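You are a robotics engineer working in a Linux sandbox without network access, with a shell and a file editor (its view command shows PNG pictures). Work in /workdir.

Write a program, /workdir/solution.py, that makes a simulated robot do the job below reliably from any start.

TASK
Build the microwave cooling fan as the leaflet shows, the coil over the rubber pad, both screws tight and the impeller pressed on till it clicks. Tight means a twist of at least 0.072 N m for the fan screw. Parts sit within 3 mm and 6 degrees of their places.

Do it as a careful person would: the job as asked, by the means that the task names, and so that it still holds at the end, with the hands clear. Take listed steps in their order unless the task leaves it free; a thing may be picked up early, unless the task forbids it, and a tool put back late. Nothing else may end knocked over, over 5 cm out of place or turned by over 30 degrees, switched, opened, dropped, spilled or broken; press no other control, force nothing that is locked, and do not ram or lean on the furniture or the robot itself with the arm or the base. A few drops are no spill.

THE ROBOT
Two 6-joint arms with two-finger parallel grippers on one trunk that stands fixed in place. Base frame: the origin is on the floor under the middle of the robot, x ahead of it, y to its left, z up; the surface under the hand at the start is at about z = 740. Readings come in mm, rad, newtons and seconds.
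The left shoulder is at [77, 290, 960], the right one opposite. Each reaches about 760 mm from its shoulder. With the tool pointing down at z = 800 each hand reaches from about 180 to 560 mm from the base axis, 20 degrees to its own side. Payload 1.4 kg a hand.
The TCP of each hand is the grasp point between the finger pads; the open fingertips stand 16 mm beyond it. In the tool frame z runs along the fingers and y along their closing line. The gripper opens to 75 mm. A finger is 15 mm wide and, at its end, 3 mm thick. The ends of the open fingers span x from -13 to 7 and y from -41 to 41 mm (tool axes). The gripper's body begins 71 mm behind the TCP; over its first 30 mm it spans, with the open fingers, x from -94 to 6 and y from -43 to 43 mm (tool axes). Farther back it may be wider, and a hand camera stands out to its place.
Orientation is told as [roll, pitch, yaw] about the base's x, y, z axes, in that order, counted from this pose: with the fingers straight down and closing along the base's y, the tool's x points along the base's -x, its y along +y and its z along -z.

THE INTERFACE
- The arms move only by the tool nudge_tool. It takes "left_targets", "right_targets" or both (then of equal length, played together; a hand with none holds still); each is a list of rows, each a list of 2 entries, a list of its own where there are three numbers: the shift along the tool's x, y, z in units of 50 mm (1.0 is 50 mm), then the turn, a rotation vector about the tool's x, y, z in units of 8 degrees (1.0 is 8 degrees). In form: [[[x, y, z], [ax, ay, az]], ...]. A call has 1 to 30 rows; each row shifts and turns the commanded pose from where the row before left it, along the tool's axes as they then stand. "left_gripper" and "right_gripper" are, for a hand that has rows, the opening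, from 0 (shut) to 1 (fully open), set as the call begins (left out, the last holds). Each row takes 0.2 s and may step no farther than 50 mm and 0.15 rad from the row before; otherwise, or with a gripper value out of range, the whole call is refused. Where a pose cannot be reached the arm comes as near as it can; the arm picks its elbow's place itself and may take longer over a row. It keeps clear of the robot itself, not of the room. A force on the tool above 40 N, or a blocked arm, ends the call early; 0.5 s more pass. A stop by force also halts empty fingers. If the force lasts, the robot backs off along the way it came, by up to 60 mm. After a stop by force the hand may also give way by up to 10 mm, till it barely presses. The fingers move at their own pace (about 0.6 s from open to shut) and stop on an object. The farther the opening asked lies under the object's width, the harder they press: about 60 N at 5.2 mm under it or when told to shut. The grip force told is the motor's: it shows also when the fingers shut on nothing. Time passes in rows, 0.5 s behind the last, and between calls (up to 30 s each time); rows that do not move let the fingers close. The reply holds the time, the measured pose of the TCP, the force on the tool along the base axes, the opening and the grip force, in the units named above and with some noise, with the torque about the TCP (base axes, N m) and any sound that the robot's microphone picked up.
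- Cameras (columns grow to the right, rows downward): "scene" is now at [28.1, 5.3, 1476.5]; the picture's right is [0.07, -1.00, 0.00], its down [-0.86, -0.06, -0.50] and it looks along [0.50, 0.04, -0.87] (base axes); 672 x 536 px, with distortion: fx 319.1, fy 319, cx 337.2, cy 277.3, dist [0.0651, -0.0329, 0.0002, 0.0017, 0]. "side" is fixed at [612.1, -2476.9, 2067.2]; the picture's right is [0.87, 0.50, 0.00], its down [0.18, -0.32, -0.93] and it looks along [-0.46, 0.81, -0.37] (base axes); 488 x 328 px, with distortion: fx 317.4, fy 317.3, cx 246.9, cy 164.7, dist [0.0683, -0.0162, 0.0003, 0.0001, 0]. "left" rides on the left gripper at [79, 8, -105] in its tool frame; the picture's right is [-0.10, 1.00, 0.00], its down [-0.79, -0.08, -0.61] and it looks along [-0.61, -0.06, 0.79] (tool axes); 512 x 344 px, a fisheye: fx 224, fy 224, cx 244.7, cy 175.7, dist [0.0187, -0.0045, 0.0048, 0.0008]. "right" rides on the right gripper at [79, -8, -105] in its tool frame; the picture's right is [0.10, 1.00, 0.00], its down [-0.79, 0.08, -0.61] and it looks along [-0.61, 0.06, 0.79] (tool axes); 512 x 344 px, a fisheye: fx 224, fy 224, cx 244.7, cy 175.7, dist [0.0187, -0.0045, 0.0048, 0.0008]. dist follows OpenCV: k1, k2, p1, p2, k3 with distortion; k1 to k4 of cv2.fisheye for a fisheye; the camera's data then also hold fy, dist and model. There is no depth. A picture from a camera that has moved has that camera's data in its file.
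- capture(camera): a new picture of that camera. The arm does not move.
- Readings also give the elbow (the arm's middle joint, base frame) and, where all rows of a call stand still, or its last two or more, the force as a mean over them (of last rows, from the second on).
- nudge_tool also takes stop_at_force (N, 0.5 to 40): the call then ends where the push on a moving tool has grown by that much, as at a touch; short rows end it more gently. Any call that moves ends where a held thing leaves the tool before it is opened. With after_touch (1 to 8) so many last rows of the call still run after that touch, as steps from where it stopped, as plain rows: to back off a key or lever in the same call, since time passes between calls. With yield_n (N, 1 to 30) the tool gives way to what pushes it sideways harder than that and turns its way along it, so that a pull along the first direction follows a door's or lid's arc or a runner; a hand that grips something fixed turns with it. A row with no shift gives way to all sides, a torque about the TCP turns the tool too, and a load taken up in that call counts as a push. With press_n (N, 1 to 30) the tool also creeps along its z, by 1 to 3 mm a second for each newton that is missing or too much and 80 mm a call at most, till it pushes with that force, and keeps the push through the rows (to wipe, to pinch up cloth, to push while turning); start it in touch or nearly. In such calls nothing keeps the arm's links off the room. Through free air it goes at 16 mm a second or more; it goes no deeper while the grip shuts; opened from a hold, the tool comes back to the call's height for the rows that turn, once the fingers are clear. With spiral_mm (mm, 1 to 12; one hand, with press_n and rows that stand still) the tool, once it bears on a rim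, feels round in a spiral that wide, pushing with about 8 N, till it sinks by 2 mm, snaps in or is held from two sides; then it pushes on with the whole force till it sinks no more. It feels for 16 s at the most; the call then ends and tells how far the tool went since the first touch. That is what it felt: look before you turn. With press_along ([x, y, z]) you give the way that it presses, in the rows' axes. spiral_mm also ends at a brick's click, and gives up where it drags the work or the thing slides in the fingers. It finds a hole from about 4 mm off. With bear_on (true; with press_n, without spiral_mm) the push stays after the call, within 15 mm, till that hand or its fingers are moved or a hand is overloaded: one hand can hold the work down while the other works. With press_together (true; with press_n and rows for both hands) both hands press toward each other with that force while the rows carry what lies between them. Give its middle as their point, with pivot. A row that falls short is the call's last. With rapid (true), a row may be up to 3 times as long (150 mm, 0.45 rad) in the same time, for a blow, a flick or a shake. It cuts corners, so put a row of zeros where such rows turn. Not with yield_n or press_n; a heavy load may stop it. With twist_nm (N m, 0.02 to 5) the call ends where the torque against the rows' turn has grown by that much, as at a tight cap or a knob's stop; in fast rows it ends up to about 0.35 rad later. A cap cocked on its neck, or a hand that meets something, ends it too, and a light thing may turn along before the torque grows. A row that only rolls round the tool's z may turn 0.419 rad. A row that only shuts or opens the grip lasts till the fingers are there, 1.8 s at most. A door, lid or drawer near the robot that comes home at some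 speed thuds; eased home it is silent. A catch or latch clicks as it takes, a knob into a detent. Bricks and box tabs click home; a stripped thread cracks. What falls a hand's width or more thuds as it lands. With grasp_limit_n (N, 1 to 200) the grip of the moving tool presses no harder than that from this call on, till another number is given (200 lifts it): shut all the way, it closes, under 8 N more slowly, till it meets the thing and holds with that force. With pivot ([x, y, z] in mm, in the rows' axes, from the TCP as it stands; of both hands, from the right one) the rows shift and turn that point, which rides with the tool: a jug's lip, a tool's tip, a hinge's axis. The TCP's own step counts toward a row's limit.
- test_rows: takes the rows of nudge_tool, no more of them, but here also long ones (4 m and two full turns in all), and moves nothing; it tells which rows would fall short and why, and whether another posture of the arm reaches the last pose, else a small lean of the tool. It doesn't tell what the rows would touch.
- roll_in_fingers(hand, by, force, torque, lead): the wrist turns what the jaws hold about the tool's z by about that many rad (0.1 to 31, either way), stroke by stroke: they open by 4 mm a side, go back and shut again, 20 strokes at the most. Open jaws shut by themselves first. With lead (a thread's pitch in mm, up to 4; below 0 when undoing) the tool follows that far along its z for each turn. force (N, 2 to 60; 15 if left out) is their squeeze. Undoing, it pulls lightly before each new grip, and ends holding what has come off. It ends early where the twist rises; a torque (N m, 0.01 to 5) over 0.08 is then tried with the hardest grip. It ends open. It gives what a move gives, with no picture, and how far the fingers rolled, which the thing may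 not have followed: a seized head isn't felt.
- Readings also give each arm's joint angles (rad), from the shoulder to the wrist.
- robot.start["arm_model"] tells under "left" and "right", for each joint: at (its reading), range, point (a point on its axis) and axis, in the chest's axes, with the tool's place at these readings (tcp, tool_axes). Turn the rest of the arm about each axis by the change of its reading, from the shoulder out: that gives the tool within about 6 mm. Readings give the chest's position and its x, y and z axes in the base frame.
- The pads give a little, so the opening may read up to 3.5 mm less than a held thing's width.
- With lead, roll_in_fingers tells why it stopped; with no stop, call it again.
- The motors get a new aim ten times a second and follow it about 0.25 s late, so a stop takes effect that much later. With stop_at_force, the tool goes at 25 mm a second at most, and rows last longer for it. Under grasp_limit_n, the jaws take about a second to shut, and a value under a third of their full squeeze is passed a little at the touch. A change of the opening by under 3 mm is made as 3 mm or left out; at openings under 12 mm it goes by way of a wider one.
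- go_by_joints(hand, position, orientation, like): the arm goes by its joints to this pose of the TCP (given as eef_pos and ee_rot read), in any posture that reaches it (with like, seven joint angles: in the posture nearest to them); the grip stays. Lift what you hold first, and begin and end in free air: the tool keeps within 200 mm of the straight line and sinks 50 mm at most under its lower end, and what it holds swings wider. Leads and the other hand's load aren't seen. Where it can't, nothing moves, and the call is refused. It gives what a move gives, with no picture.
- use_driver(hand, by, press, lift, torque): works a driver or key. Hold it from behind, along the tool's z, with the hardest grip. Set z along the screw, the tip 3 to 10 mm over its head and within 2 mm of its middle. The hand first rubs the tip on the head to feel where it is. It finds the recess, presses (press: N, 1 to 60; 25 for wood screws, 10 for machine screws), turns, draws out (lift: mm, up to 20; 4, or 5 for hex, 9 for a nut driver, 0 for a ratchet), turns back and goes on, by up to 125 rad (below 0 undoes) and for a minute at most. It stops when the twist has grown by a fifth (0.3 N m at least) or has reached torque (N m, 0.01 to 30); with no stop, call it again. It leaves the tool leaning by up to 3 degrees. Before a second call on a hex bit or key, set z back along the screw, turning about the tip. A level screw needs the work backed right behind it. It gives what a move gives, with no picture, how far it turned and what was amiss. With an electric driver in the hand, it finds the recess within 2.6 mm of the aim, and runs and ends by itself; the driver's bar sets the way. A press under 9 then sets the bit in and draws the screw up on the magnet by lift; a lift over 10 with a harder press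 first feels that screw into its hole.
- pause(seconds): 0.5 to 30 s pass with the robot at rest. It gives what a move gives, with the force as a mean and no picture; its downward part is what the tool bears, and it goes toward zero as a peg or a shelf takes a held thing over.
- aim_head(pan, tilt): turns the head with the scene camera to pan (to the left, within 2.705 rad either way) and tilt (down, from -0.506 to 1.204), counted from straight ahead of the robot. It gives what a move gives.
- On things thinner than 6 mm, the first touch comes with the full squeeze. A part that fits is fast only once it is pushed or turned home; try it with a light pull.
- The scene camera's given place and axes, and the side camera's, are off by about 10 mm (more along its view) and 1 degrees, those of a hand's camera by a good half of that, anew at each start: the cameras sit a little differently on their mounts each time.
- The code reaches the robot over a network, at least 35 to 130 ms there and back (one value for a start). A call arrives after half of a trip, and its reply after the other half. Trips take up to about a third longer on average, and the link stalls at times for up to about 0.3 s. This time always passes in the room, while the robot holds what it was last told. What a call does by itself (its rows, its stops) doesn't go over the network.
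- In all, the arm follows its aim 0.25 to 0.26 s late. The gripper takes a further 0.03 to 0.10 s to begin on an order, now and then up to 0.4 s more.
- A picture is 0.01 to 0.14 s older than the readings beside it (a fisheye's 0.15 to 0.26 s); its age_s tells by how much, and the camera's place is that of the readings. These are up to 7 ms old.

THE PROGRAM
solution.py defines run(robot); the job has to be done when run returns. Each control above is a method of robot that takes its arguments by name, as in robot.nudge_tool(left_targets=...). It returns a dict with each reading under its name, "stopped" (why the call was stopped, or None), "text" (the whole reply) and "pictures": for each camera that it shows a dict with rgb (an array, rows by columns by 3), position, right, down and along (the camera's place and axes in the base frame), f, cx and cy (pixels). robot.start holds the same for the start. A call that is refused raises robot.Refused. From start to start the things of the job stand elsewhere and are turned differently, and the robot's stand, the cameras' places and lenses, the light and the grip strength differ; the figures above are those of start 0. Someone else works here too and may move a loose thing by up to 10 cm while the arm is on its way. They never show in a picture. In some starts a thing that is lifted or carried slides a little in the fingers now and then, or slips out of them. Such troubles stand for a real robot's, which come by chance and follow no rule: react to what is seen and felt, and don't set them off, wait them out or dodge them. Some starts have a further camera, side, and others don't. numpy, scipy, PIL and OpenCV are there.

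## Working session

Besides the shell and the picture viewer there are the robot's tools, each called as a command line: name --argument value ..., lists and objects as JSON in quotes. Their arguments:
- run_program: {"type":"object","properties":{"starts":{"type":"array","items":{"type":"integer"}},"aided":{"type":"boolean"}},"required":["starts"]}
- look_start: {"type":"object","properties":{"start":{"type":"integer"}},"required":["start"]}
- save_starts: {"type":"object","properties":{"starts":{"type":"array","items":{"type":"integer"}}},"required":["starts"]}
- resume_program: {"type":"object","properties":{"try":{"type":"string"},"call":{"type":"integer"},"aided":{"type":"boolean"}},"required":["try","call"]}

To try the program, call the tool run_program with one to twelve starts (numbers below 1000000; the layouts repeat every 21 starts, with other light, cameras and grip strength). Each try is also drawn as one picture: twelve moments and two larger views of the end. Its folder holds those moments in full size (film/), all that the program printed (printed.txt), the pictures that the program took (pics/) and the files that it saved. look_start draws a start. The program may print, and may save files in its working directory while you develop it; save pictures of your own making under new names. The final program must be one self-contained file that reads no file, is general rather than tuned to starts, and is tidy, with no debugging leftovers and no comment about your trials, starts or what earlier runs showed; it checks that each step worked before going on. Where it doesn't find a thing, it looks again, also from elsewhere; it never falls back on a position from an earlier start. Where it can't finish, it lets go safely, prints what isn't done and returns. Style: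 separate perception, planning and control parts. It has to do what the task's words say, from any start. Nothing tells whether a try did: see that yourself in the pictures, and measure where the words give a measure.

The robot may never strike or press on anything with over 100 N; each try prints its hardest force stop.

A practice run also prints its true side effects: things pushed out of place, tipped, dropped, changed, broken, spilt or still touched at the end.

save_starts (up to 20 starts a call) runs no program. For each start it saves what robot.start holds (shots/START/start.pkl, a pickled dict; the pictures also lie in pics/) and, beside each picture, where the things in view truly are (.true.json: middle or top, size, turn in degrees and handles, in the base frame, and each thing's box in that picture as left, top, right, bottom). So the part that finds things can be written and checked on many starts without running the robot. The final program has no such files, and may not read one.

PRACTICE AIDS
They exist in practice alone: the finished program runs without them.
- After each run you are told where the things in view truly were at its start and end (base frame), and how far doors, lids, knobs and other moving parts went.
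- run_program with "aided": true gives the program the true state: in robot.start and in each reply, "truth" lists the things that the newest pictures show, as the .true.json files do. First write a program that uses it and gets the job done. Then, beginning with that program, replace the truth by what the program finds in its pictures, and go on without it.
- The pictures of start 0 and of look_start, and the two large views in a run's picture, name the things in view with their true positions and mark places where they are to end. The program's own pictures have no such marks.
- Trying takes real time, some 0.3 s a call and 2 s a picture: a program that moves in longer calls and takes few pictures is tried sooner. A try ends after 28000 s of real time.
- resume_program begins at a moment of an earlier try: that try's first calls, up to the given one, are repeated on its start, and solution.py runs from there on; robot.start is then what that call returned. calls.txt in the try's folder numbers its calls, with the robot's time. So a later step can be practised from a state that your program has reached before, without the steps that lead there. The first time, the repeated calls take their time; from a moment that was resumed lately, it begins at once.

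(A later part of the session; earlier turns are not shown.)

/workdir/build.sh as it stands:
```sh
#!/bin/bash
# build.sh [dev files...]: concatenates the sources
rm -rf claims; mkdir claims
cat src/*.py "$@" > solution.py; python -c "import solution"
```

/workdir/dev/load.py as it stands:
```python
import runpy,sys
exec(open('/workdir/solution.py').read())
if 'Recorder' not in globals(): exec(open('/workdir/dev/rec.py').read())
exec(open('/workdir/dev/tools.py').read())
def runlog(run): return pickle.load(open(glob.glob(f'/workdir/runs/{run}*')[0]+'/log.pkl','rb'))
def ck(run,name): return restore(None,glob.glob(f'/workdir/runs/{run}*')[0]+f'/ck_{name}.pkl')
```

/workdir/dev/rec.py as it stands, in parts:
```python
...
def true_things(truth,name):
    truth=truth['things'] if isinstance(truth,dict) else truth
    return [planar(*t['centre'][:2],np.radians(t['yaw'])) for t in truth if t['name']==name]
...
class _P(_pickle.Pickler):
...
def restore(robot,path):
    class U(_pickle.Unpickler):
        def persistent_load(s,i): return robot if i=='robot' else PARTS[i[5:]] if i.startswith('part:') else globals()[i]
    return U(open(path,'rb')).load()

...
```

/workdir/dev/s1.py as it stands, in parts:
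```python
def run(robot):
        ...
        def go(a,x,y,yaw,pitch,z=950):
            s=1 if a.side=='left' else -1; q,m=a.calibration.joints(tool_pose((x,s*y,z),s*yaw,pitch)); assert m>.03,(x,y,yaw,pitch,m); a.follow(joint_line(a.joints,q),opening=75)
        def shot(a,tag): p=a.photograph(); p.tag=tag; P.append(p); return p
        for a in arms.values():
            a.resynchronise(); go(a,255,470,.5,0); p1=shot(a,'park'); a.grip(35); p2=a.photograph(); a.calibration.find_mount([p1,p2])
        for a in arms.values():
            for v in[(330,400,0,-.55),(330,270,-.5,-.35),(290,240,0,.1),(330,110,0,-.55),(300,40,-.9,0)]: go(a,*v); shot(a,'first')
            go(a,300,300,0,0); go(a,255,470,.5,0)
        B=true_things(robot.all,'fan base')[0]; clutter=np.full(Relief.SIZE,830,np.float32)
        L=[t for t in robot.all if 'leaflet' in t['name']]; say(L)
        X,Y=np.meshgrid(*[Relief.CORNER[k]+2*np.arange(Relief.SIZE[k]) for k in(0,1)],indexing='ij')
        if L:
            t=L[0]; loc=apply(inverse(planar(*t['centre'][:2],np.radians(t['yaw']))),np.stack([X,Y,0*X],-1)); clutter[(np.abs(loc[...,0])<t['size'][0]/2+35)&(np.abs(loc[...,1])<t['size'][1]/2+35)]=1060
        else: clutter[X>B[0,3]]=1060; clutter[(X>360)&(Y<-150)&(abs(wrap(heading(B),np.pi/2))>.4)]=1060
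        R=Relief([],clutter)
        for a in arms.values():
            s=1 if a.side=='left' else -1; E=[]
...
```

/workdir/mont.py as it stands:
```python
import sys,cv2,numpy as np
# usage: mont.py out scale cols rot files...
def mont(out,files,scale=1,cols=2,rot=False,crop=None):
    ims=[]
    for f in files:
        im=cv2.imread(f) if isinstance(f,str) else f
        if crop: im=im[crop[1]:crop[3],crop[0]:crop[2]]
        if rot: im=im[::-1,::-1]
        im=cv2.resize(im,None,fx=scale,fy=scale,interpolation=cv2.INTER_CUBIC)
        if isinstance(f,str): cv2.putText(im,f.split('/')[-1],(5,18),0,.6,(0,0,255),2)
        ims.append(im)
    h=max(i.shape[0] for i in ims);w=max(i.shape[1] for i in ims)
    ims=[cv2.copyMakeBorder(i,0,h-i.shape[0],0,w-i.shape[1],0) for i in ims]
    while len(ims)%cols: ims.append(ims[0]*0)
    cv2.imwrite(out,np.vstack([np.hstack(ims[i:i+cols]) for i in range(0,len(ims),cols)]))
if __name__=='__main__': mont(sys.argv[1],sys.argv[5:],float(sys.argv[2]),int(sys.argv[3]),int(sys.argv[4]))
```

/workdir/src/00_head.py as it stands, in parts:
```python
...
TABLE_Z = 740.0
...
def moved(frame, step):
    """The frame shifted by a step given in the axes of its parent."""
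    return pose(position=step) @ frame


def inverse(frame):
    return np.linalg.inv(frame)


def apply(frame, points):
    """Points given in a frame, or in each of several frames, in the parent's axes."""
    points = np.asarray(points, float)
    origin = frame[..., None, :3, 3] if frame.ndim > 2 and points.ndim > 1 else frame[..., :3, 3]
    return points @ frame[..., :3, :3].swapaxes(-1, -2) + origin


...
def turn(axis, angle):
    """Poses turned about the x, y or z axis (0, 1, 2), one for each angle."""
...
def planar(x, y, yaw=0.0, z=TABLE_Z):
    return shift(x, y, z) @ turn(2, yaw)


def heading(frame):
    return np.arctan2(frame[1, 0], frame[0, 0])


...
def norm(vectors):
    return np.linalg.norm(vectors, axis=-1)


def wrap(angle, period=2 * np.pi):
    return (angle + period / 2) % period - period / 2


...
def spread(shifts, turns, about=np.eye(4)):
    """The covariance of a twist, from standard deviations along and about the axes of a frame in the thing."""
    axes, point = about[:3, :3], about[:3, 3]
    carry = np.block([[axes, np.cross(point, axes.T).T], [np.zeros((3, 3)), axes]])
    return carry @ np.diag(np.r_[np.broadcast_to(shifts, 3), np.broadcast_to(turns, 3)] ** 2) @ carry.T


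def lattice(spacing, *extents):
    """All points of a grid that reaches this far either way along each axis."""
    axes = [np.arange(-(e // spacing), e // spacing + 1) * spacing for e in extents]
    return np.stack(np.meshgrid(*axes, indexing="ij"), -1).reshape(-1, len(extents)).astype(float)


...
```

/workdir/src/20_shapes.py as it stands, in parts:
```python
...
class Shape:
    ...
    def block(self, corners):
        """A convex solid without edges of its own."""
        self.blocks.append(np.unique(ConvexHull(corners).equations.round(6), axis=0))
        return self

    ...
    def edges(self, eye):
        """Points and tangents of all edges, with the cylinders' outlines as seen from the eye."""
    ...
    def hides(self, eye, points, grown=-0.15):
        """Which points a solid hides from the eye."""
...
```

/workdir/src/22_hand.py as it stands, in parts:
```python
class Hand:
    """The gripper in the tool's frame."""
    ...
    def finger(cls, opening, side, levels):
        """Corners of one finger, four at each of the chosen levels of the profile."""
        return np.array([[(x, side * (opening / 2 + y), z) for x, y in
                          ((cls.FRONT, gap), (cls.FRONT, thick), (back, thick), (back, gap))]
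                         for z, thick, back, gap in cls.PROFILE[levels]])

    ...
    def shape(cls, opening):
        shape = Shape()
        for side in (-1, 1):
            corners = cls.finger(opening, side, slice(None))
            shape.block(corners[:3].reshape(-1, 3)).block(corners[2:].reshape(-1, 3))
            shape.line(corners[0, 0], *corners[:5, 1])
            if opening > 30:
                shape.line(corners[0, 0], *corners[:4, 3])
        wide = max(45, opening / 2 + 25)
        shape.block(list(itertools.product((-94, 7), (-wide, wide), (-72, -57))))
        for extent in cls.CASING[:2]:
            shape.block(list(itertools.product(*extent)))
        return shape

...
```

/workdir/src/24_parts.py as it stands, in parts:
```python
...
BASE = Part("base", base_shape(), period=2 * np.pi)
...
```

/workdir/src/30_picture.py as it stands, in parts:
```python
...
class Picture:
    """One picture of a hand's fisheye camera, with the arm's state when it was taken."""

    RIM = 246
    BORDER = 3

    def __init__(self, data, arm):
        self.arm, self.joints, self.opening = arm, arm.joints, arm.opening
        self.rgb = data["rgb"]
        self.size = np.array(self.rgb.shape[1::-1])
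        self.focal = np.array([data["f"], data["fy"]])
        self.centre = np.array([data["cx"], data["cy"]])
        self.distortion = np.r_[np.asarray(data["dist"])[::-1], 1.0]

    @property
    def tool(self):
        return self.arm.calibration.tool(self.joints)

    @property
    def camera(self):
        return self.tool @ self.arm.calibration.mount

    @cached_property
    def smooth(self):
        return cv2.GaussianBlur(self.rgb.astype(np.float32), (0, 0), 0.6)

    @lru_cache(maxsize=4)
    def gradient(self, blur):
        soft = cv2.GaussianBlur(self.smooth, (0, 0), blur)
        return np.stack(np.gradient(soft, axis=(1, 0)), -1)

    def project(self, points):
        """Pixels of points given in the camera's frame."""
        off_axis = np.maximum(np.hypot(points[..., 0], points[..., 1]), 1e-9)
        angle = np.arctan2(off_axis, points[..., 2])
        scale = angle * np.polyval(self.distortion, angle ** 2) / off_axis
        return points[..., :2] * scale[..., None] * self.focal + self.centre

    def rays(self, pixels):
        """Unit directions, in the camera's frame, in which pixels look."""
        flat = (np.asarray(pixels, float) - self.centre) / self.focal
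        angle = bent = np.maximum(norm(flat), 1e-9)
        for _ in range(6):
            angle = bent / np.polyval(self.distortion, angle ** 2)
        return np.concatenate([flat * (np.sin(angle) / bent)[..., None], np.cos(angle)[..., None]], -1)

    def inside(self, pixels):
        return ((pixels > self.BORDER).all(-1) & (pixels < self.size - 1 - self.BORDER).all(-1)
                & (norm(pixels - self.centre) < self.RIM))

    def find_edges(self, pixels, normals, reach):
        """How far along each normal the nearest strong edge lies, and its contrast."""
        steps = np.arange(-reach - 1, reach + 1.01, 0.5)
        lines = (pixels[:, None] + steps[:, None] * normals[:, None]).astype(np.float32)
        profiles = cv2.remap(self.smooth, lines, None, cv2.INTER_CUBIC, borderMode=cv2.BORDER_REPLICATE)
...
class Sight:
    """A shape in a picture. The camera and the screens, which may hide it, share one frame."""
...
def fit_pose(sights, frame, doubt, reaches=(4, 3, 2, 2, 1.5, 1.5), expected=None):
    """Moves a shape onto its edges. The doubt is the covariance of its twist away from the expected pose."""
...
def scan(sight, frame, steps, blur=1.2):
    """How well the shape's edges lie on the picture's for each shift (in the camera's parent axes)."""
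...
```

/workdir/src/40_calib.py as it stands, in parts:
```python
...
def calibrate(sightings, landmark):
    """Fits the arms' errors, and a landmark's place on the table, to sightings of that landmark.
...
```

View /workdir/v/a.png

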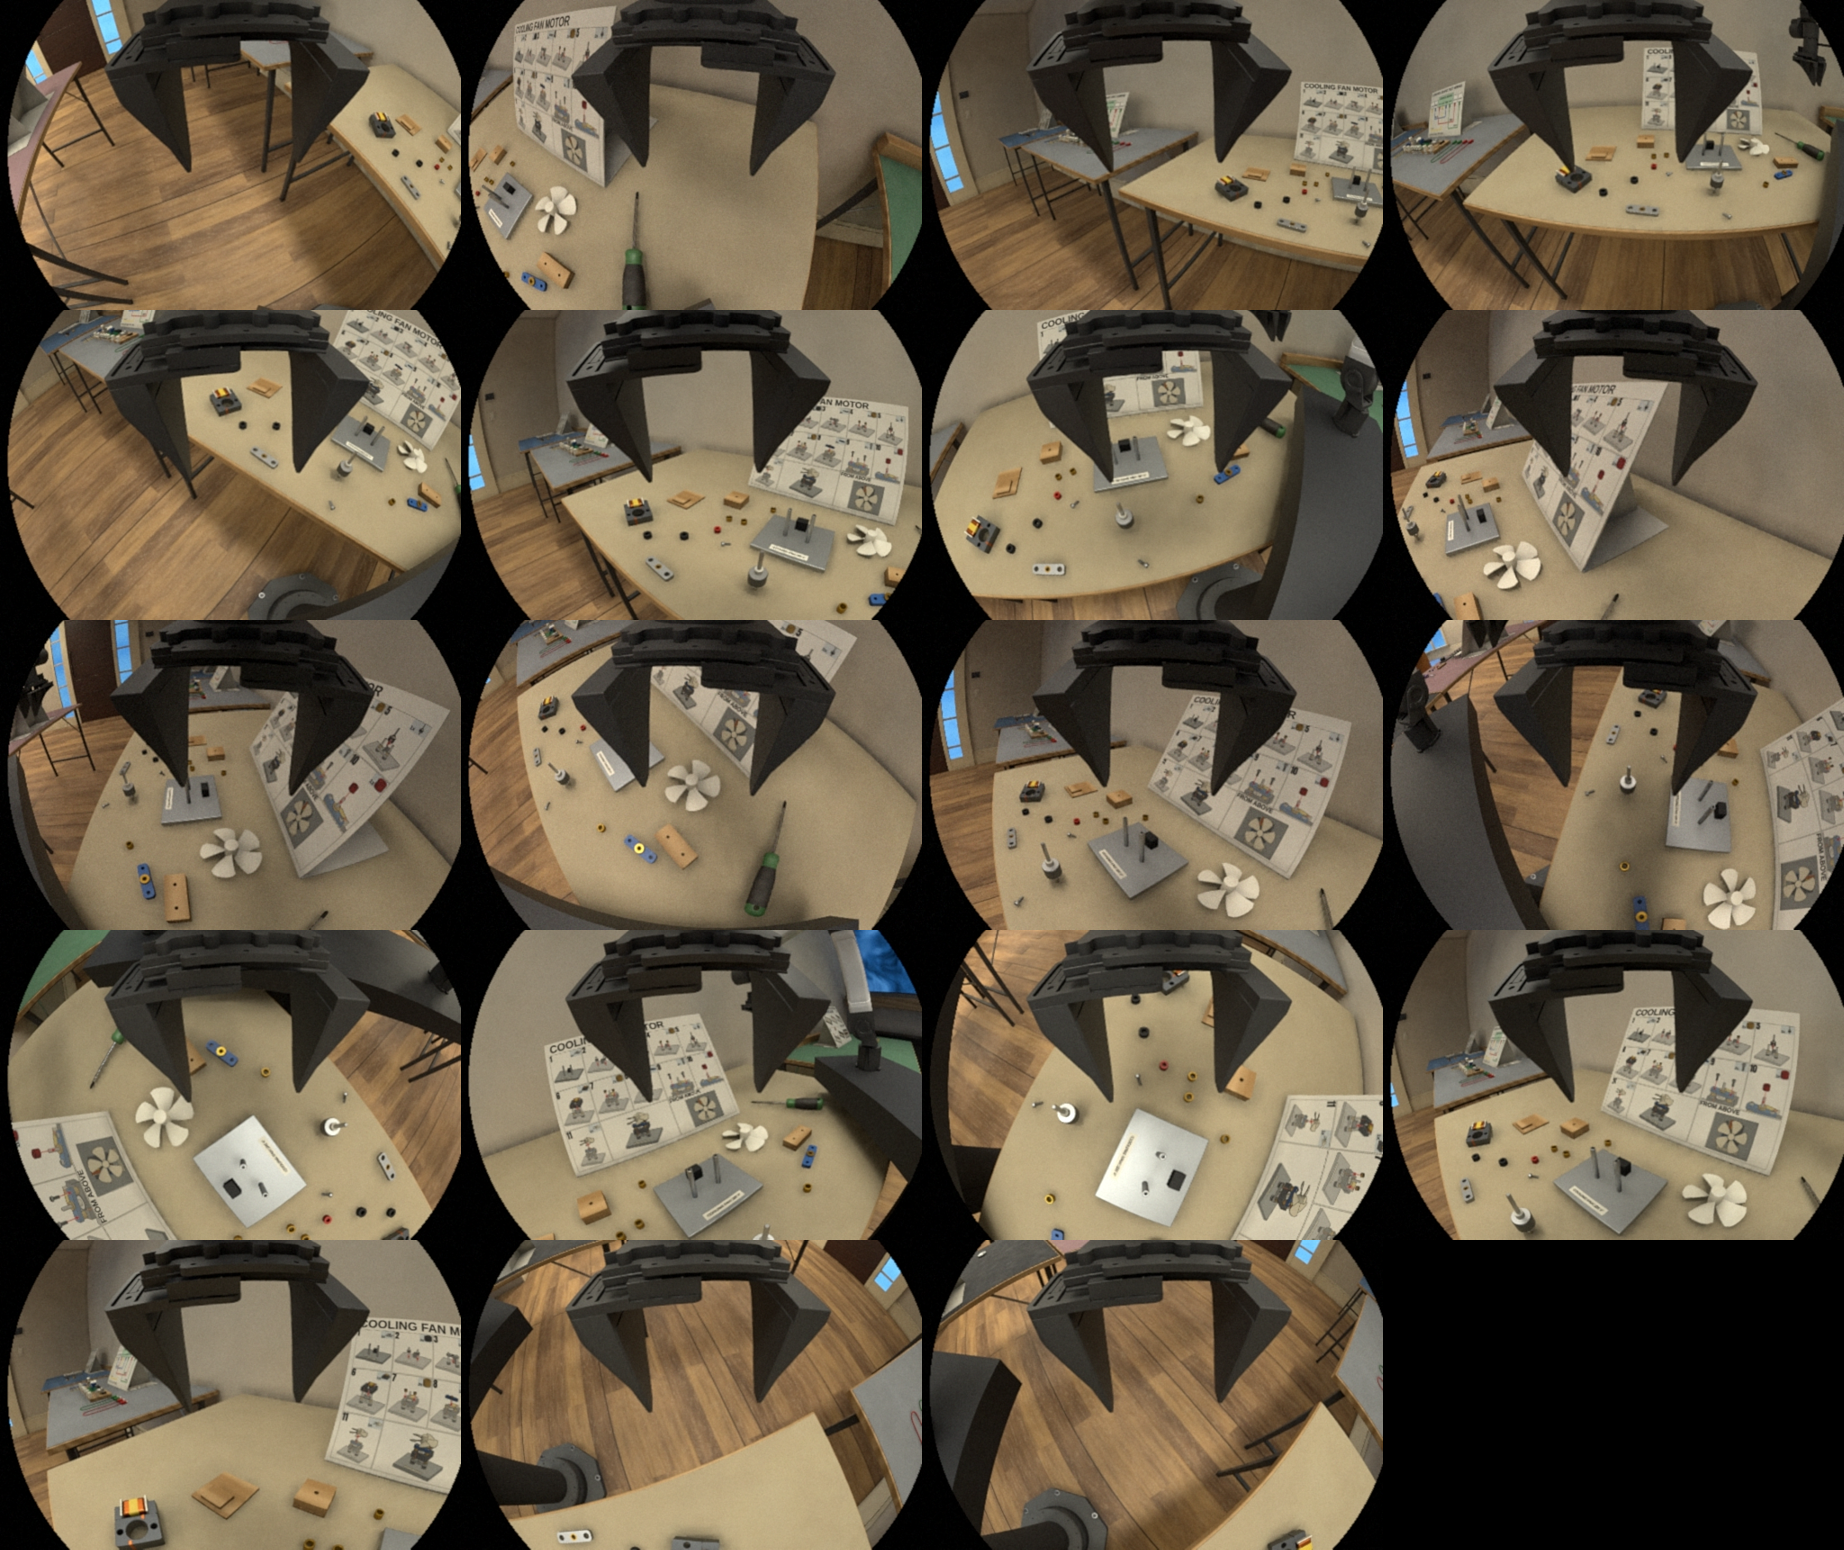

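```bash
cd /workdir; cat > dev/p1.py <<'E'
exec(open('/workdir/dev/load.py').read())
def tones(p):
    l=np.log(p.smooth+6); return np.stack([l.mean(-1),l[...,0]-l[...,1],l[...,2]-l[...,1]],-1)
def allrays(p):
    u,v=np.meshgrid(np.arange(p.size[0]),np.arange(p.size[1])); px=np.stack([u,v],-1); return p.rays(px),p.inside(px)
def handmask(p):
    m=np.zeros(p.size[::-1],np.uint8); inv=inverse(p.arm.calibration.mount)
    for s in(-1,1):
        c=Hand.finger(p.opening,s,slice(None))
        for k in range(5):
            pts=np.vstack([np.linspace(a,b,5) for a in c[k] for b in np.vstack(c[k:k+2])]); cv2.fillConvexPoly(m,cv2.convexHull(np.rint(p.project(apply(inv,pts))).astype(np.int32)),1)
    return m
if __name__=='__main__':
  ims=[]
  for k in(0,3,4,5,7,10):
    arms,P,T=ck(f'016_start{k}/','survey')
    for p in [P[5],P[10]]:
        t=tones(p); r,ins=allrays(p); d=r@p.camera[:3,:3].T; g=p.camera[:3,3]+d*((TABLE_Z-p.camera[2,3])/np.minimum(d[...,2:],-1e-3))
        c=ins&(g[...,0]>320)&(g[...,0]<650)&(abs(g[...,1])<300)&(handmask(p)==0); ref=np.median(t[c],0); print(k,ref,np.percentile(np.abs(t[c]-ref),50,axis=0).round(3))
        f=t-ref; im=np.clip(128+np.stack([f[...,2]*500,f[...,0]*100,f[...,1]*500],-1),0,255).astype(np.uint8); im[handmask(p)>0]//=2; ims.append(im)
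  mont('v/a.png',ims,.9,4,True)
E
python dev/p1.py
```

```text
Traceback (most recent call last):
  File "/workdir/dev/p1.py", line 16, in <module>
    arms,P,T=ck(f'016_start{k}/','survey')
             ~~^^^^^^^^^^^^^^^^^^^^^^^^^^^
  File "<string>", line 6, in ck
  File "<string>", line 1264, in restore
FileNotFoundError: [Errno 2] No such file or directory: '/workdir/runs/016_start0/film/ck_survey.pkl'
```

View /workdir/v/a.png

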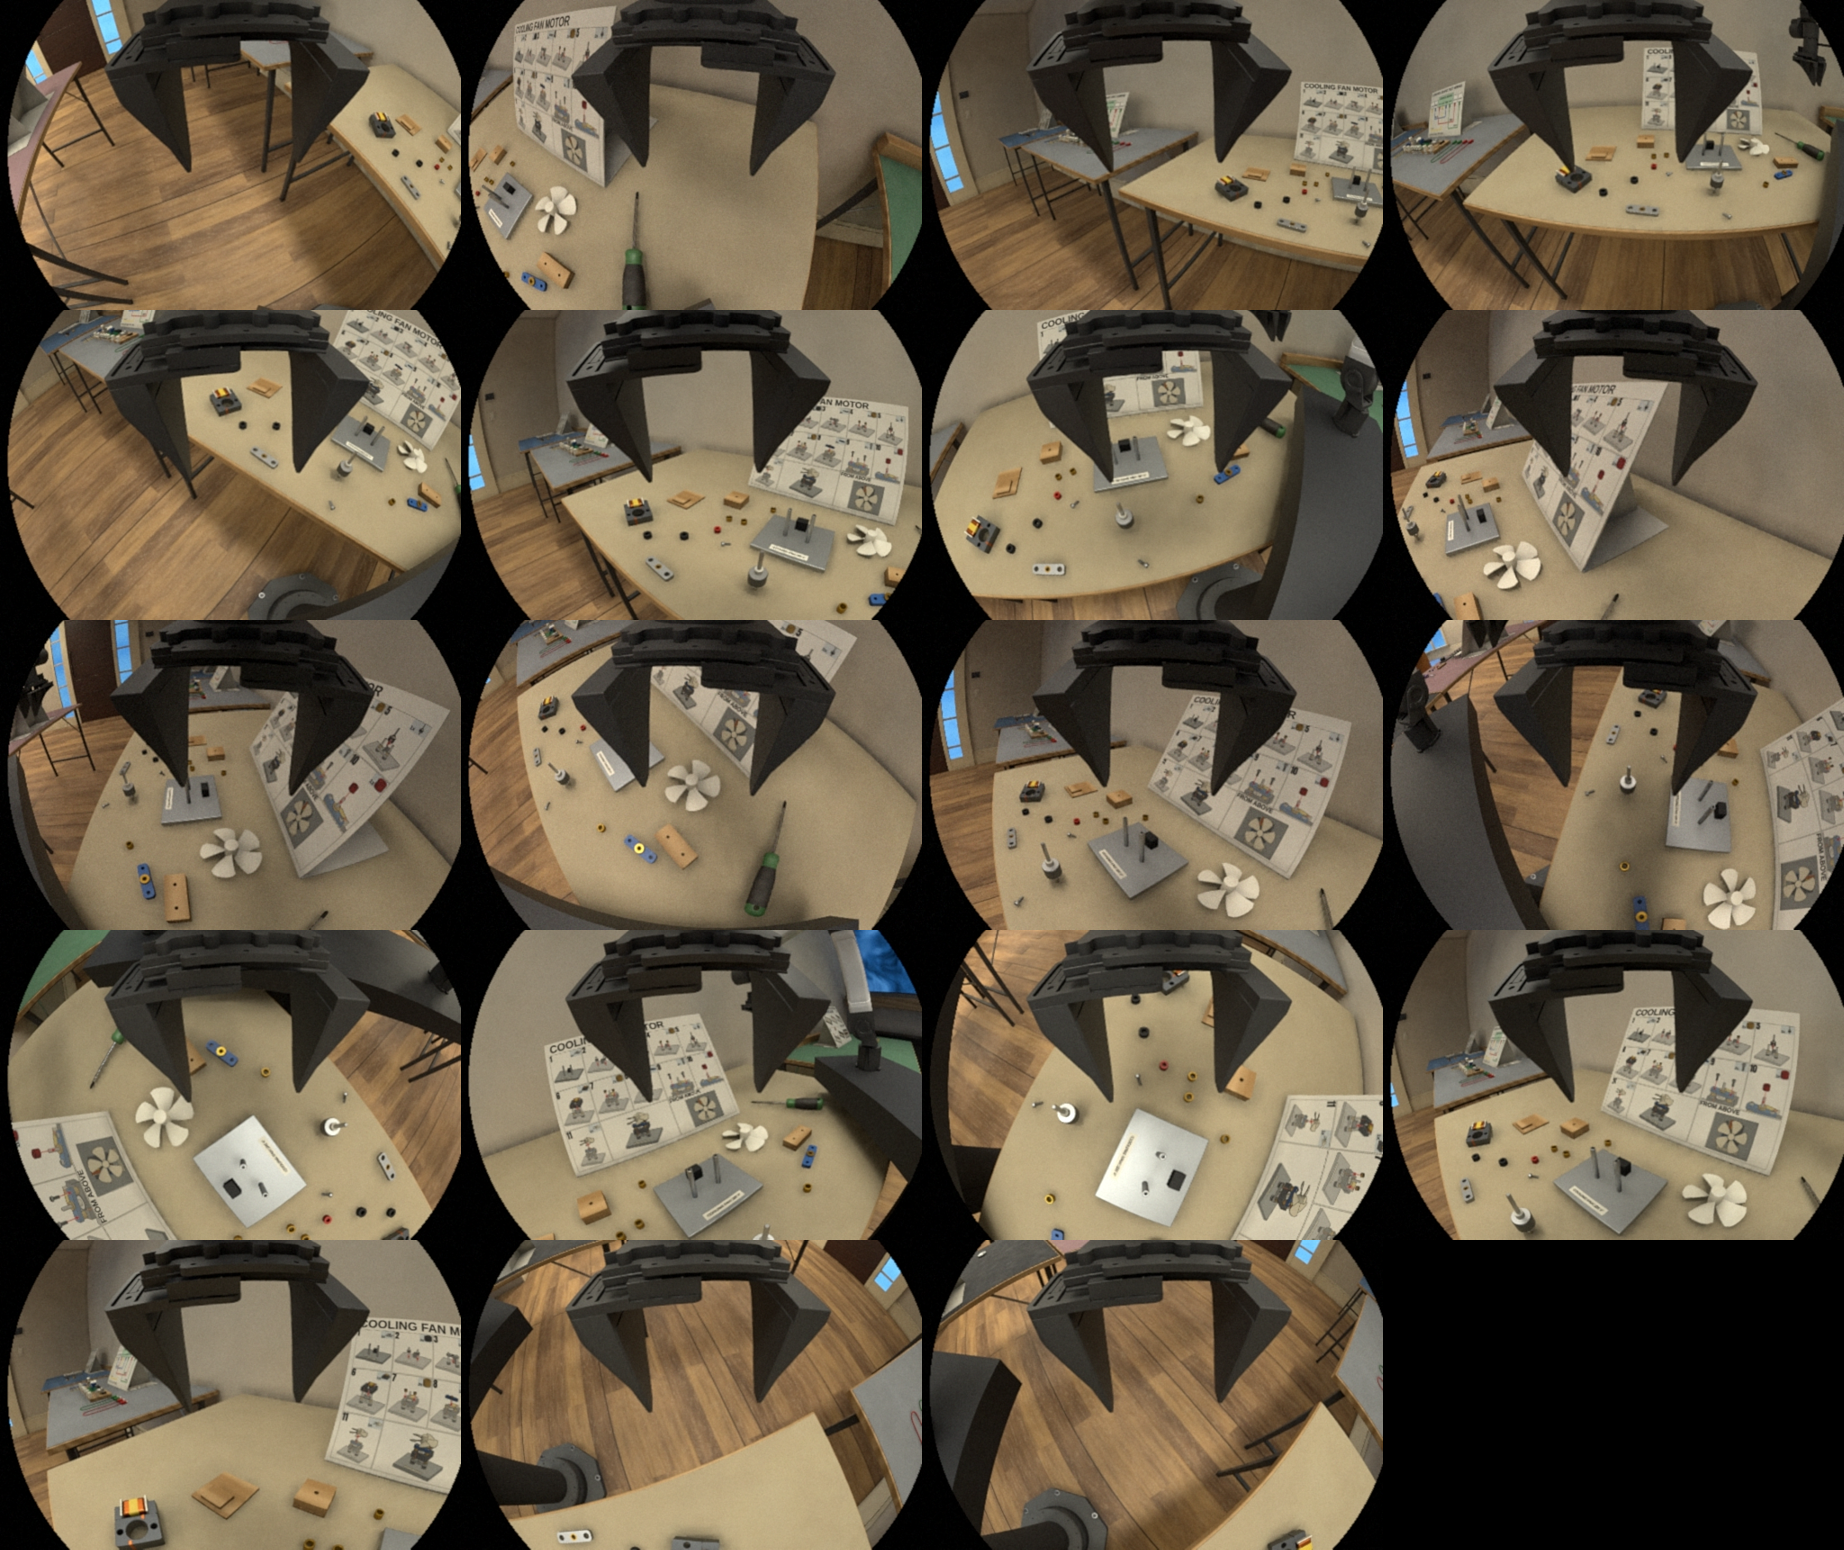

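```bash
cd /workdir; cat > dev/load.py <<'E'
import runpy,sys
exec(open('/workdir/solution.py').read())
if 'Recorder' not in globals(): exec(open('/workdir/dev/rec.py').read())
exec(open('/workdir/dev/tools.py').read())
def rundir(run): return f'/workdir/runs/{run}' if _os.path.isdir(f'/workdir/runs/{run}') else glob.glob(f'/workdir/runs/{run}*')[0]
def runlog(run): return pickle.load(open(rundir(run)+'/log.pkl','rb'))
def ck(run,name): return restore(None,rundir(run)+f'/ck_{name}.pkl')
E
sed -i "s#{k}/'#{k}'#" dev/p1.py; rm v/a.png; python dev/p1.py
```

```text
0 [ 4.9   0.1  -0.28] [0.05 0.01 0.01]
0 [ 4.98  0.2  -0.33] [0.06 0.   0.01]
3 [ 4.64  0.13 -0.29] [0.08 0.01 0.01]
3 [ 4.82  0.17 -0.29] [0.07 0.01 0.01]
4 [ 4.99  0.1  -0.26] [0.08 0.01 0.01]
4 [ 4.92  0.12 -0.25] [0.11 0.01 0.01]
5 [ 4.98  0.11 -0.29] [0.07 0.01 0.01]
5 [ 4.97  0.14 -0.29] [0.08 0.01 0.01]
7 [ 4.87  0.15 -0.28] [0.06 0.   0.01]
7 [ 4.84  0.17 -0.29] [0.08 0.   0.01]
10 [ 4.93  0.09 -0.26] [0.09 0.   0.01]
10 [ 4.8   0.17 -0.28] [0.09 0.01 0.01]
```

View /workdir/v/a.png

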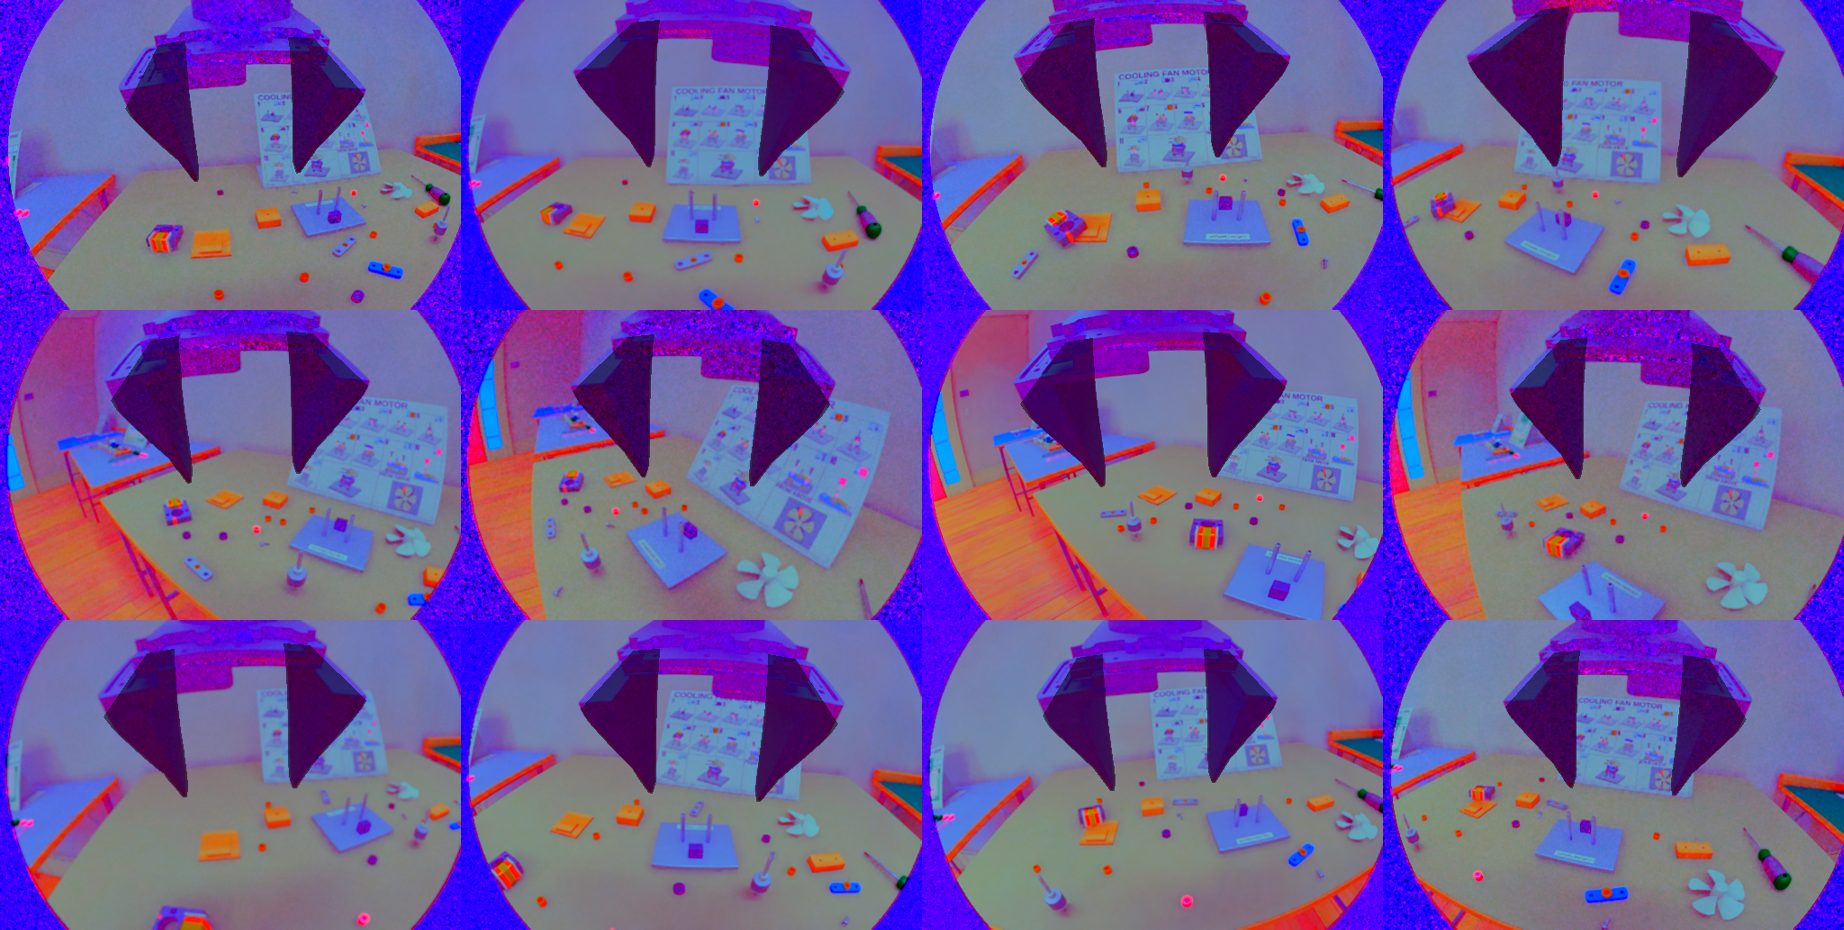

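```bash
cd /workdir; python - <<'E'
s=open('src/22_hand.py').read()
s=s.replace('''        shape.block(list(itertools.product((-94, 7), (-wide, wide), (-72, -57))))
''','''        shape.block(list(itertools.product((-94, 7), (-wide, wide), (-72, -57))))
        shape.block(list(itertools.product((-12, 7), (-opening / 2 - 1, opening / 2 + 1), (-57, -45))))
''')
open('src/22_hand.py','w').write(s)
s=open('src/30_picture.py').read()
s=s.replace('''    @lru_cache(maxsize=4)
    def gradient''','''    @cached_property
    def clear(self):
        """1 for the pixels that look past the hand, else 0."""
        coarse = np.stack(np.meshgrid(*(np.arange(1.5, n, 4) for n in self.size)), -1)
        mount = self.arm.calibration.mount
        ends = apply(mount, 200 * self.rays(coarse.reshape(-1, 2)))
        hidden = Hand.shape(round(self.opening)).hides(mount[:3, 3], ends, 1.5).reshape(coarse.shape[:2])
        return cv2.resize((self.inside(coarse) & ~hidden).astype(np.float32), self.size, interpolation=cv2.INTER_NEAREST)

    @cached_property
    def tones(self):
        """Each pixel's brightness, redness and blueness, as logarithms of ratios to the bare table's."""
        tones = np.log(self.smooth + 6) @ np.float32([[1 / 3, 1, 0], [1 / 3, -1, -1], [1 / 3, 0, 1]])
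        coarse, clear = tones[2::4, 2::4], self.clear[2::4, 2::4]
        tint = self.arm.table_tint
        for width in (0.07, 0.05, 0.035, 0.03, 0.03):
            bare = clear * np.exp(-(norm(coarse[..., 1:] - tint) / width) ** 4)
            tint = ((coarse[..., 1:] * bare[..., None]).sum((0, 1)) + 100 * tint) / (bare.sum() + 100)
        bare = bare.astype(np.float32) + 1e-5
        light = cv2.GaussianBlur(bare * coarse[..., 0], (0, 0), 5) + 0.01 * np.average(coarse[..., 0], weights=bare)
        light = cv2.resize(light / (cv2.GaussianBlur(bare, (0, 0), 5) + 0.01), self.size)
        return tones - np.dstack([light, np.broadcast_to(np.float32(tint), light.shape + (2,))])

    @lru_cache(maxsize=4)
    def gradient''').replace("self.arm.table_tint","self.TABLE_TINT").replace("    BORDER = 3\n","    BORDER = 3\n    TABLE_TINT = np.array([0.14, -0.29])\n")
open('src/30_picture.py','w').write(s)
E
cat > src/35_map.py <<'E'

# ======================================================================
# Perception: the bench from above
# ======================================================================

class Chart:
    """A grid of cells over the bench; rows run along x and columns along y."""

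    CELL = 2.0

    def __init__(self, low, high):
        self.corner = np.array(low, float)
        self.size = tuple(4 * np.ceil((np.array(high) - low) / self.CELL / 4).astype(int))

    def cells(self, points):
        index = np.clip(((points[..., :2] - self.corner) / self.CELL).astype(int), 0, np.array(self.size) - 1)
        return index[..., 0], index[..., 1]

    def centres(self, stride=1):
        axes = [(np.arange(n // stride) + 0.5) * stride * self.CELL for n in self.size]
        return np.stack(np.meshgrid(*axes, indexing="ij"), -1) + self.corner

    def lay(self, picture, layers, height):
        """A picture's layers laid onto a level plane above the table, and how sharply it sees each cell."""
        coarse = self.centres(4)
        points = np.dstack([coarse, np.full(coarse.shape[:2], TABLE_Z + height)])
        camera = picture.camera
        pixels = cv2.resize(picture.project(apply(inverse(camera), points)).astype(np.float32), self.size[::-1])
        sharpness = (camera[2, 3] - TABLE_Z - height) * 300 ** 2 / norm(points - camera[:3, 3]) ** 3
        return (cv2.remap(layers, pixels, None, cv2.INTER_LINEAR),
                cv2.resize(np.clip(sharpness, 0, 2).astype(np.float32), self.size[::-1]))

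    def fuse(self, pictures, layer_of, masks, height):
        """The mean of a layer over the pictures, the sharper ones counting more, and the sum of the weights."""
        total, weight = np.zeros(self.size, np.float32), np.zeros(self.size, np.float32)
        for picture, mask in zip(pictures, masks):
            laid, sharpness = self.lay(picture, np.dstack([layer_of(picture) * mask, mask]), height)
            total += laid[..., 0] * sharpness ** 2
            weight += laid[..., 1] * sharpness ** 2
        return total / (weight + 0.004), weight


BENCH = Chart((120, -600), (840, 600))
E
cat > dev/p2.py <<'E'
exec(open('/workdir/dev/load.py').read())
def grey(p):
    t=p.tones; return np.clip((t[...,2]-.12)/.1,0,1)*np.clip((t[...,0]+1.1)/.3,0,1)
ims=[]
for k in(0,3,4,5,7,10):
    arms,P,T=ck(f'016_start{k}','survey'); P=[p for p in P if p.tag in('first','park')]; t=time.time()
    g,w=BENCH.fuse(P,grey,[p.clear for p in P],12); print(time.time()-t)
    ims.append(np.dstack([g*255,g*255,np.clip(w*255,0,255)*.4+g*150]).astype(np.uint8)[::-1,::-1])
mont('v/a.png',ims,1,3)
E
./build.sh && rm v/a.png; python dev/p2.py
```

```text
0.3775913715362549
0.3110618591308594
0.3001377582550049
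0.2895011901855469
0.27796339988708496
0.2837967872619629
```

View /workdir/v/a.png

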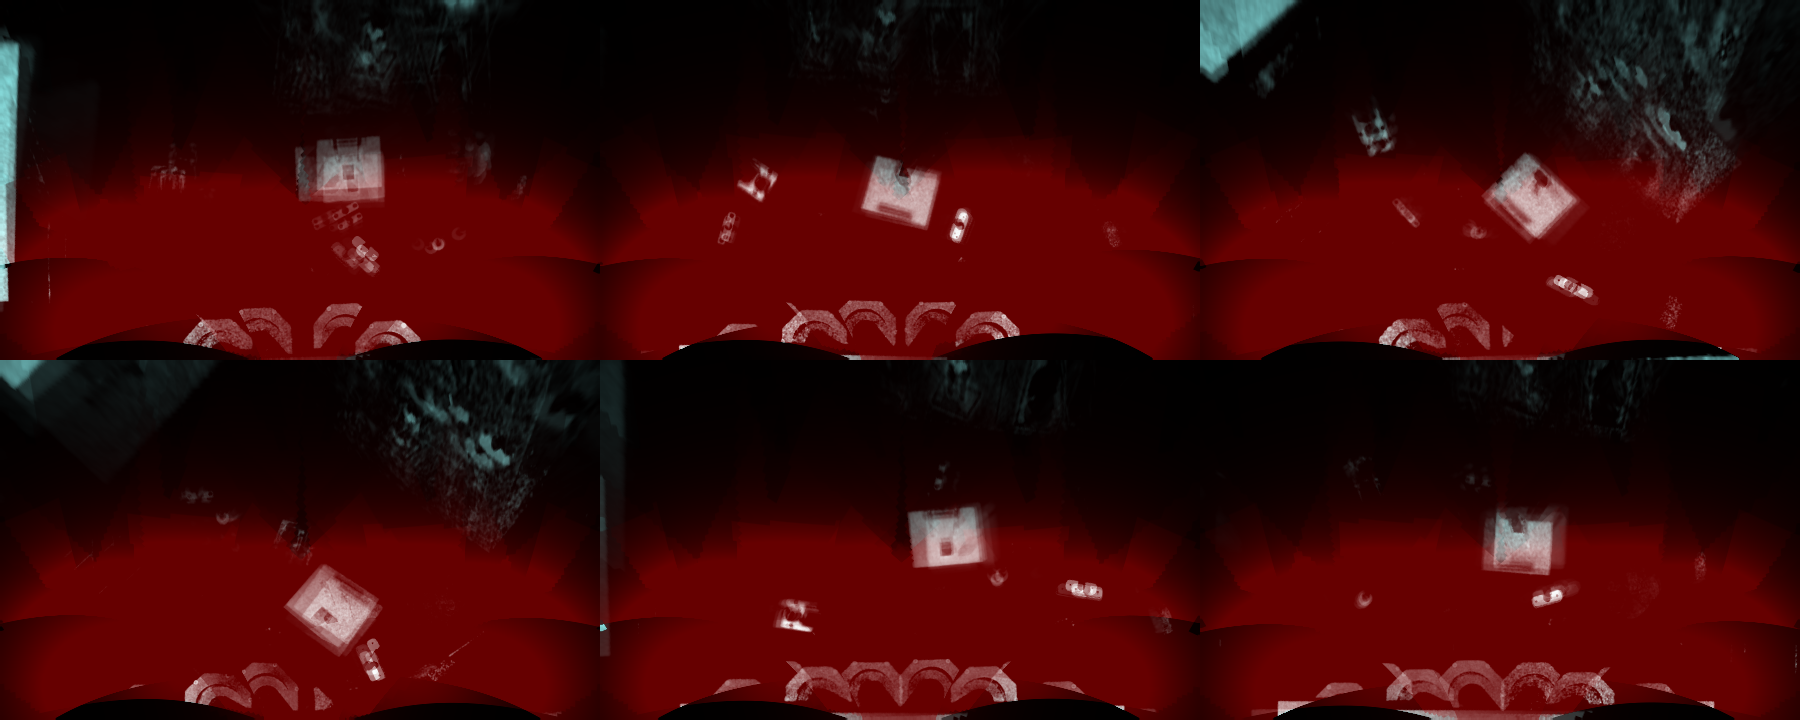

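```bash
cd /workdir; cat > dev/p3.py <<'E'
exec(open('/workdir/dev/load.py').read())
def grey(p):
    t=p.tones; return np.clip((t[...,2]-.1)/.07,0,1)*np.clip((t[...,0]+1.1)/.3,0,1)
@lru_cache(maxsize=None)
def template(part,yaw):
    pts=apply(turn(2,yaw),part.shape.skin)[:,:2]/2; r=int(norm(pts).max())+7; ins=np.zeros((2*r+1,)*2,np.float32); ins[tuple((np.rint(pts).astype(int)+r).T)]=1
    ring=cv2.dilate(ins,np.ones((11,11)))-cv2.dilate(ins,np.ones((3,3))); return ins/ins.sum()-ring/ring.sum()
def match(chart,layer,part,yaws):
    S=np.array([cv2.filter2D(layer,-1,template(part,y),borderType=cv2.BORDER_CONSTANT) for y in yaws]); k,i,j=np.unravel_index(S.argmax(),S.shape)
    return S[k,i,j],planar(*chart.centres()[i,j],yaws[k])
YAWS=np.arange(36)*np.pi/36
def sight(p,shape): return Sight(p,shape,p.camera,[(Hand.shape(round(p.opening)),p.tool)])
def setup(P,T):
    t0=time.time(); F=[p for p in P if p.tag in('first','park')]
    g,w=BENCH.fuse(F,grey,[p.clear for p in F],12); sc,B=match(BENCH,g,BASE,YAWS[::3]); near=Chart(B[:2,3]-140,B[:2,3]+140); fits=[]
    for p in F:
        laid,sh=near.lay(p,np.dstack([(grey(p)-.5)*p.clear,p.clear]),12); s,G=match(near,laid[...,0].copy(),BASE,YAWS[np.argsort(abs(wrap(YAWS-heading(B),np.pi)))[:7]])
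        if s<.55: continue
        G=G@turn(2,np.pi*(abs(wrap(heading(G)-heading(B)))>1.5))
        fits.append((p,s,[fit_pose([sight(p,BASE.shape)],G@turn(2,f),spread(12,.06),(7,5,4,3,2,2,1.5,1.5)) for f in(0,np.pi)]))
    flip=np.argmax([sum(f[k].quality*f[k].count for _,_,f in fits) for k in(0,1)]); B=B@turn(2,flip*np.pi)
    print(' '.join('%s%.2f:%.2f/%.2f(%d)'%(p.arm.side[0],s,f[flip].quality,f[1-flip].quality,f[flip].count) for p,s,f in fits))
    S=[(p,inverse(p.camera)@f[flip].frame,f[flip].covariance) for p,_,f in fits if f[flip].quality>.5 and f[flip].count>70]
    B,rms=calibrate(S,B); Bt=true_things(T,'fan base')[0]; print('  first',len(S),'rms %.2f'%rms,B[:2,3]-Bt[:2,3],wrap(heading(B)-heading(Bt)).round(3),'t %.1f'%(time.time()-t0))
    S=[]
    for p in P:
        s=sight(p,BASE.shape)
        if len(s.edges(B)[0])<70 or norm(p.camera[:3,3]-B[:3,3])>480: continue
        st=lattice(2.,16,16,0); f=fit_pose([s],moved(B,st[scan(s,B,st,1.6).argmax()]),spread(8,.04),(6,4,3,2,2,1.5,1.5))
        if f.quality>.5 and f.count>70: S.append((p,inverse(p.camera)@f.frame,f.covariance))
    B,rms=calibrate(S,B); print('  all',len(S),'rms %.2f'%rms,B[:2,3]-Bt[:2,3],wrap(heading(B)-heading(Bt)).round(3),'t %.1f'%(time.time()-t0)); return B
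if __name__=='__main__':
  ims=[]
  for k in range(11):
    arms,P,T=ck(f'016_start{k}','survey'); B=setup(P,T); _P(open(f'runs/016_start{k}/ck_cal.pkl','wb')).dump((arms,[vars(p).pop(x,0) and 0 for p in [] for x in []] or P,T,B)) if not [[vars(p).pop(x,0) for x in('tones','clear')] for p in P]==0 else 0
    if k in(0,4,5,10):
        ims.append(np.dstack([BENCH.fuse(P,lambda p:p.smooth[...,c],[p.clear for p in P],8)[0] for c in(2,1,0)]).clip(0,255).astype(np.uint8)[::-1,::-1])
  mont('v/a.png',ims,1.4,2)
E
rm v/a.png; python dev/p3.py
```

```text
r0.69:0.76/0.50(314) l0.57:0.81/0.52(322) l0.61:0.58/0.44(318) r0.57:0.58/0.48(320) r0.59:0.49/0.45(318) r0.66:0.38/0.42(320) r0.78:0.77/0.51(321)
  first 5 rms 2.44 [-4.   11.82] 0.019 t 1.4
  all 15 rms 2.25 [ 4.34 10.63] 0.022 t 2.3
l0.56:0.45/0.40(302) l0.62:0.58/0.36(283) l0.77:0.65/0.44(301) l0.79:0.62/0.51(311) l0.71:0.62/0.48(292) r0.68:0.78/0.39(317) r0.65:0.81/0.54(192) r0.76:0.76/0.41(304) r0.65:0.76/0.60(240)
  first 8 rms 0.95 [-5.36  2.99] -0.0 t 1.0
  all 14 rms 1.19 [0.33 2.38] -0.001 t 1.6
r0.57:0.49/0.44(323) l0.68:0.71/0.50(312) l0.68:0.68/0.47(281) l0.60:0.39/0.36(317) r0.70:0.76/0.48(321) r0.67:0.76/0.46(321) r0.63:0.51/0.50(317) r0.71:0.77/0.52(292)
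  first 6 rms 1.72 [-22.28 -18.65] -0.044 t 1.1
  all 15 rms 1.27 [-20.63 -22.65] -0.05 t 1.6
l0.78:0.77/0.50(312) l0.75:0.78/0.54(230) l0.57:0.77/0.56(258) l0.84:0.71/0.53(323) l0.75:0.68/0.56(242) r0.66:0.71/0.45(329) r0.62:0.75/0.51(187) r0.72:0.70/0.41(313) r0.65:0.76/0.50(199)
  first 9 rms 1.01 [-8.57  4.49] 0.008 t 1.0
  all 16 rms 1.12 [-5.44  5.5 ] 0.009 t 1.6
r0.69:0.70/0.49(288) l0.60:0.74/0.58(287) l0.57:0.47/0.41(284) l0.68:0.48/0.47(324) l0.60:0.66/0.48(261) r0.75:0.69/0.48(328) r0.79:0.69/0.47(241) r0.84:0.72/0.49(323) r0.80:0.73/0.51(303)
  first 7 rms 1.38 [ -9.   -13.02] -0.045 t 1.1
  all 11 rms 1.15 [ -5.13 -16.63] -0.06 t 1.6
l0.80:0.82/0.64(318) l0.87:0.84/0.62(323) l0.74:0.78/0.54(309) l0.85:0.79/0.56(327) r0.74:0.74/0.47(333) r0.86:0.80/0.48(323) r0.86:0.77/0.47(334)
  first 7 rms 1.13 [ 4.58 12.11] 0.033 t 1.0
  all 8 rms 1.13 [ 4.09 11.87] 0.031 t 1.3
Traceback (most recent call last):
  File "/workdir/dev/p3.py", line 35, in <module>
    arms,P,T=ck(f'016_start{k}','survey'); B=setup(P,T); _P(open(f'runs/016_start{k}/ck_cal.pkl','wb')).dump((arms,[vars(p).pop(x,0) and 0 for p in [] for x in []] or P,T,B)) if not [[vars(p).pop(x,0) for x in('tones','clear')] for p in P]==0 else 0
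                                             ~~~~~^^^^^
  File "/workdir/dev/p3.py", line 24, in setup
    B,rms=calibrate(S,B); Bt=true_things(T,'fan base')[0]; print('  first',len(S),'rms %.2f'%rms,B[:2,3]-Bt[:2,3],wrap(heading(B)-heading(Bt)).round(3),'t %.1f'%(time.time()-t0))
          ~~~~~~~~~^^^^^
  File "<string>", line 826, in calibrate
ValueError: need at least one array to concatenate
```

View /workdir/v/a.png

```text
The path /workdir/v/a.png does not exist. Please provide a valid path.
```

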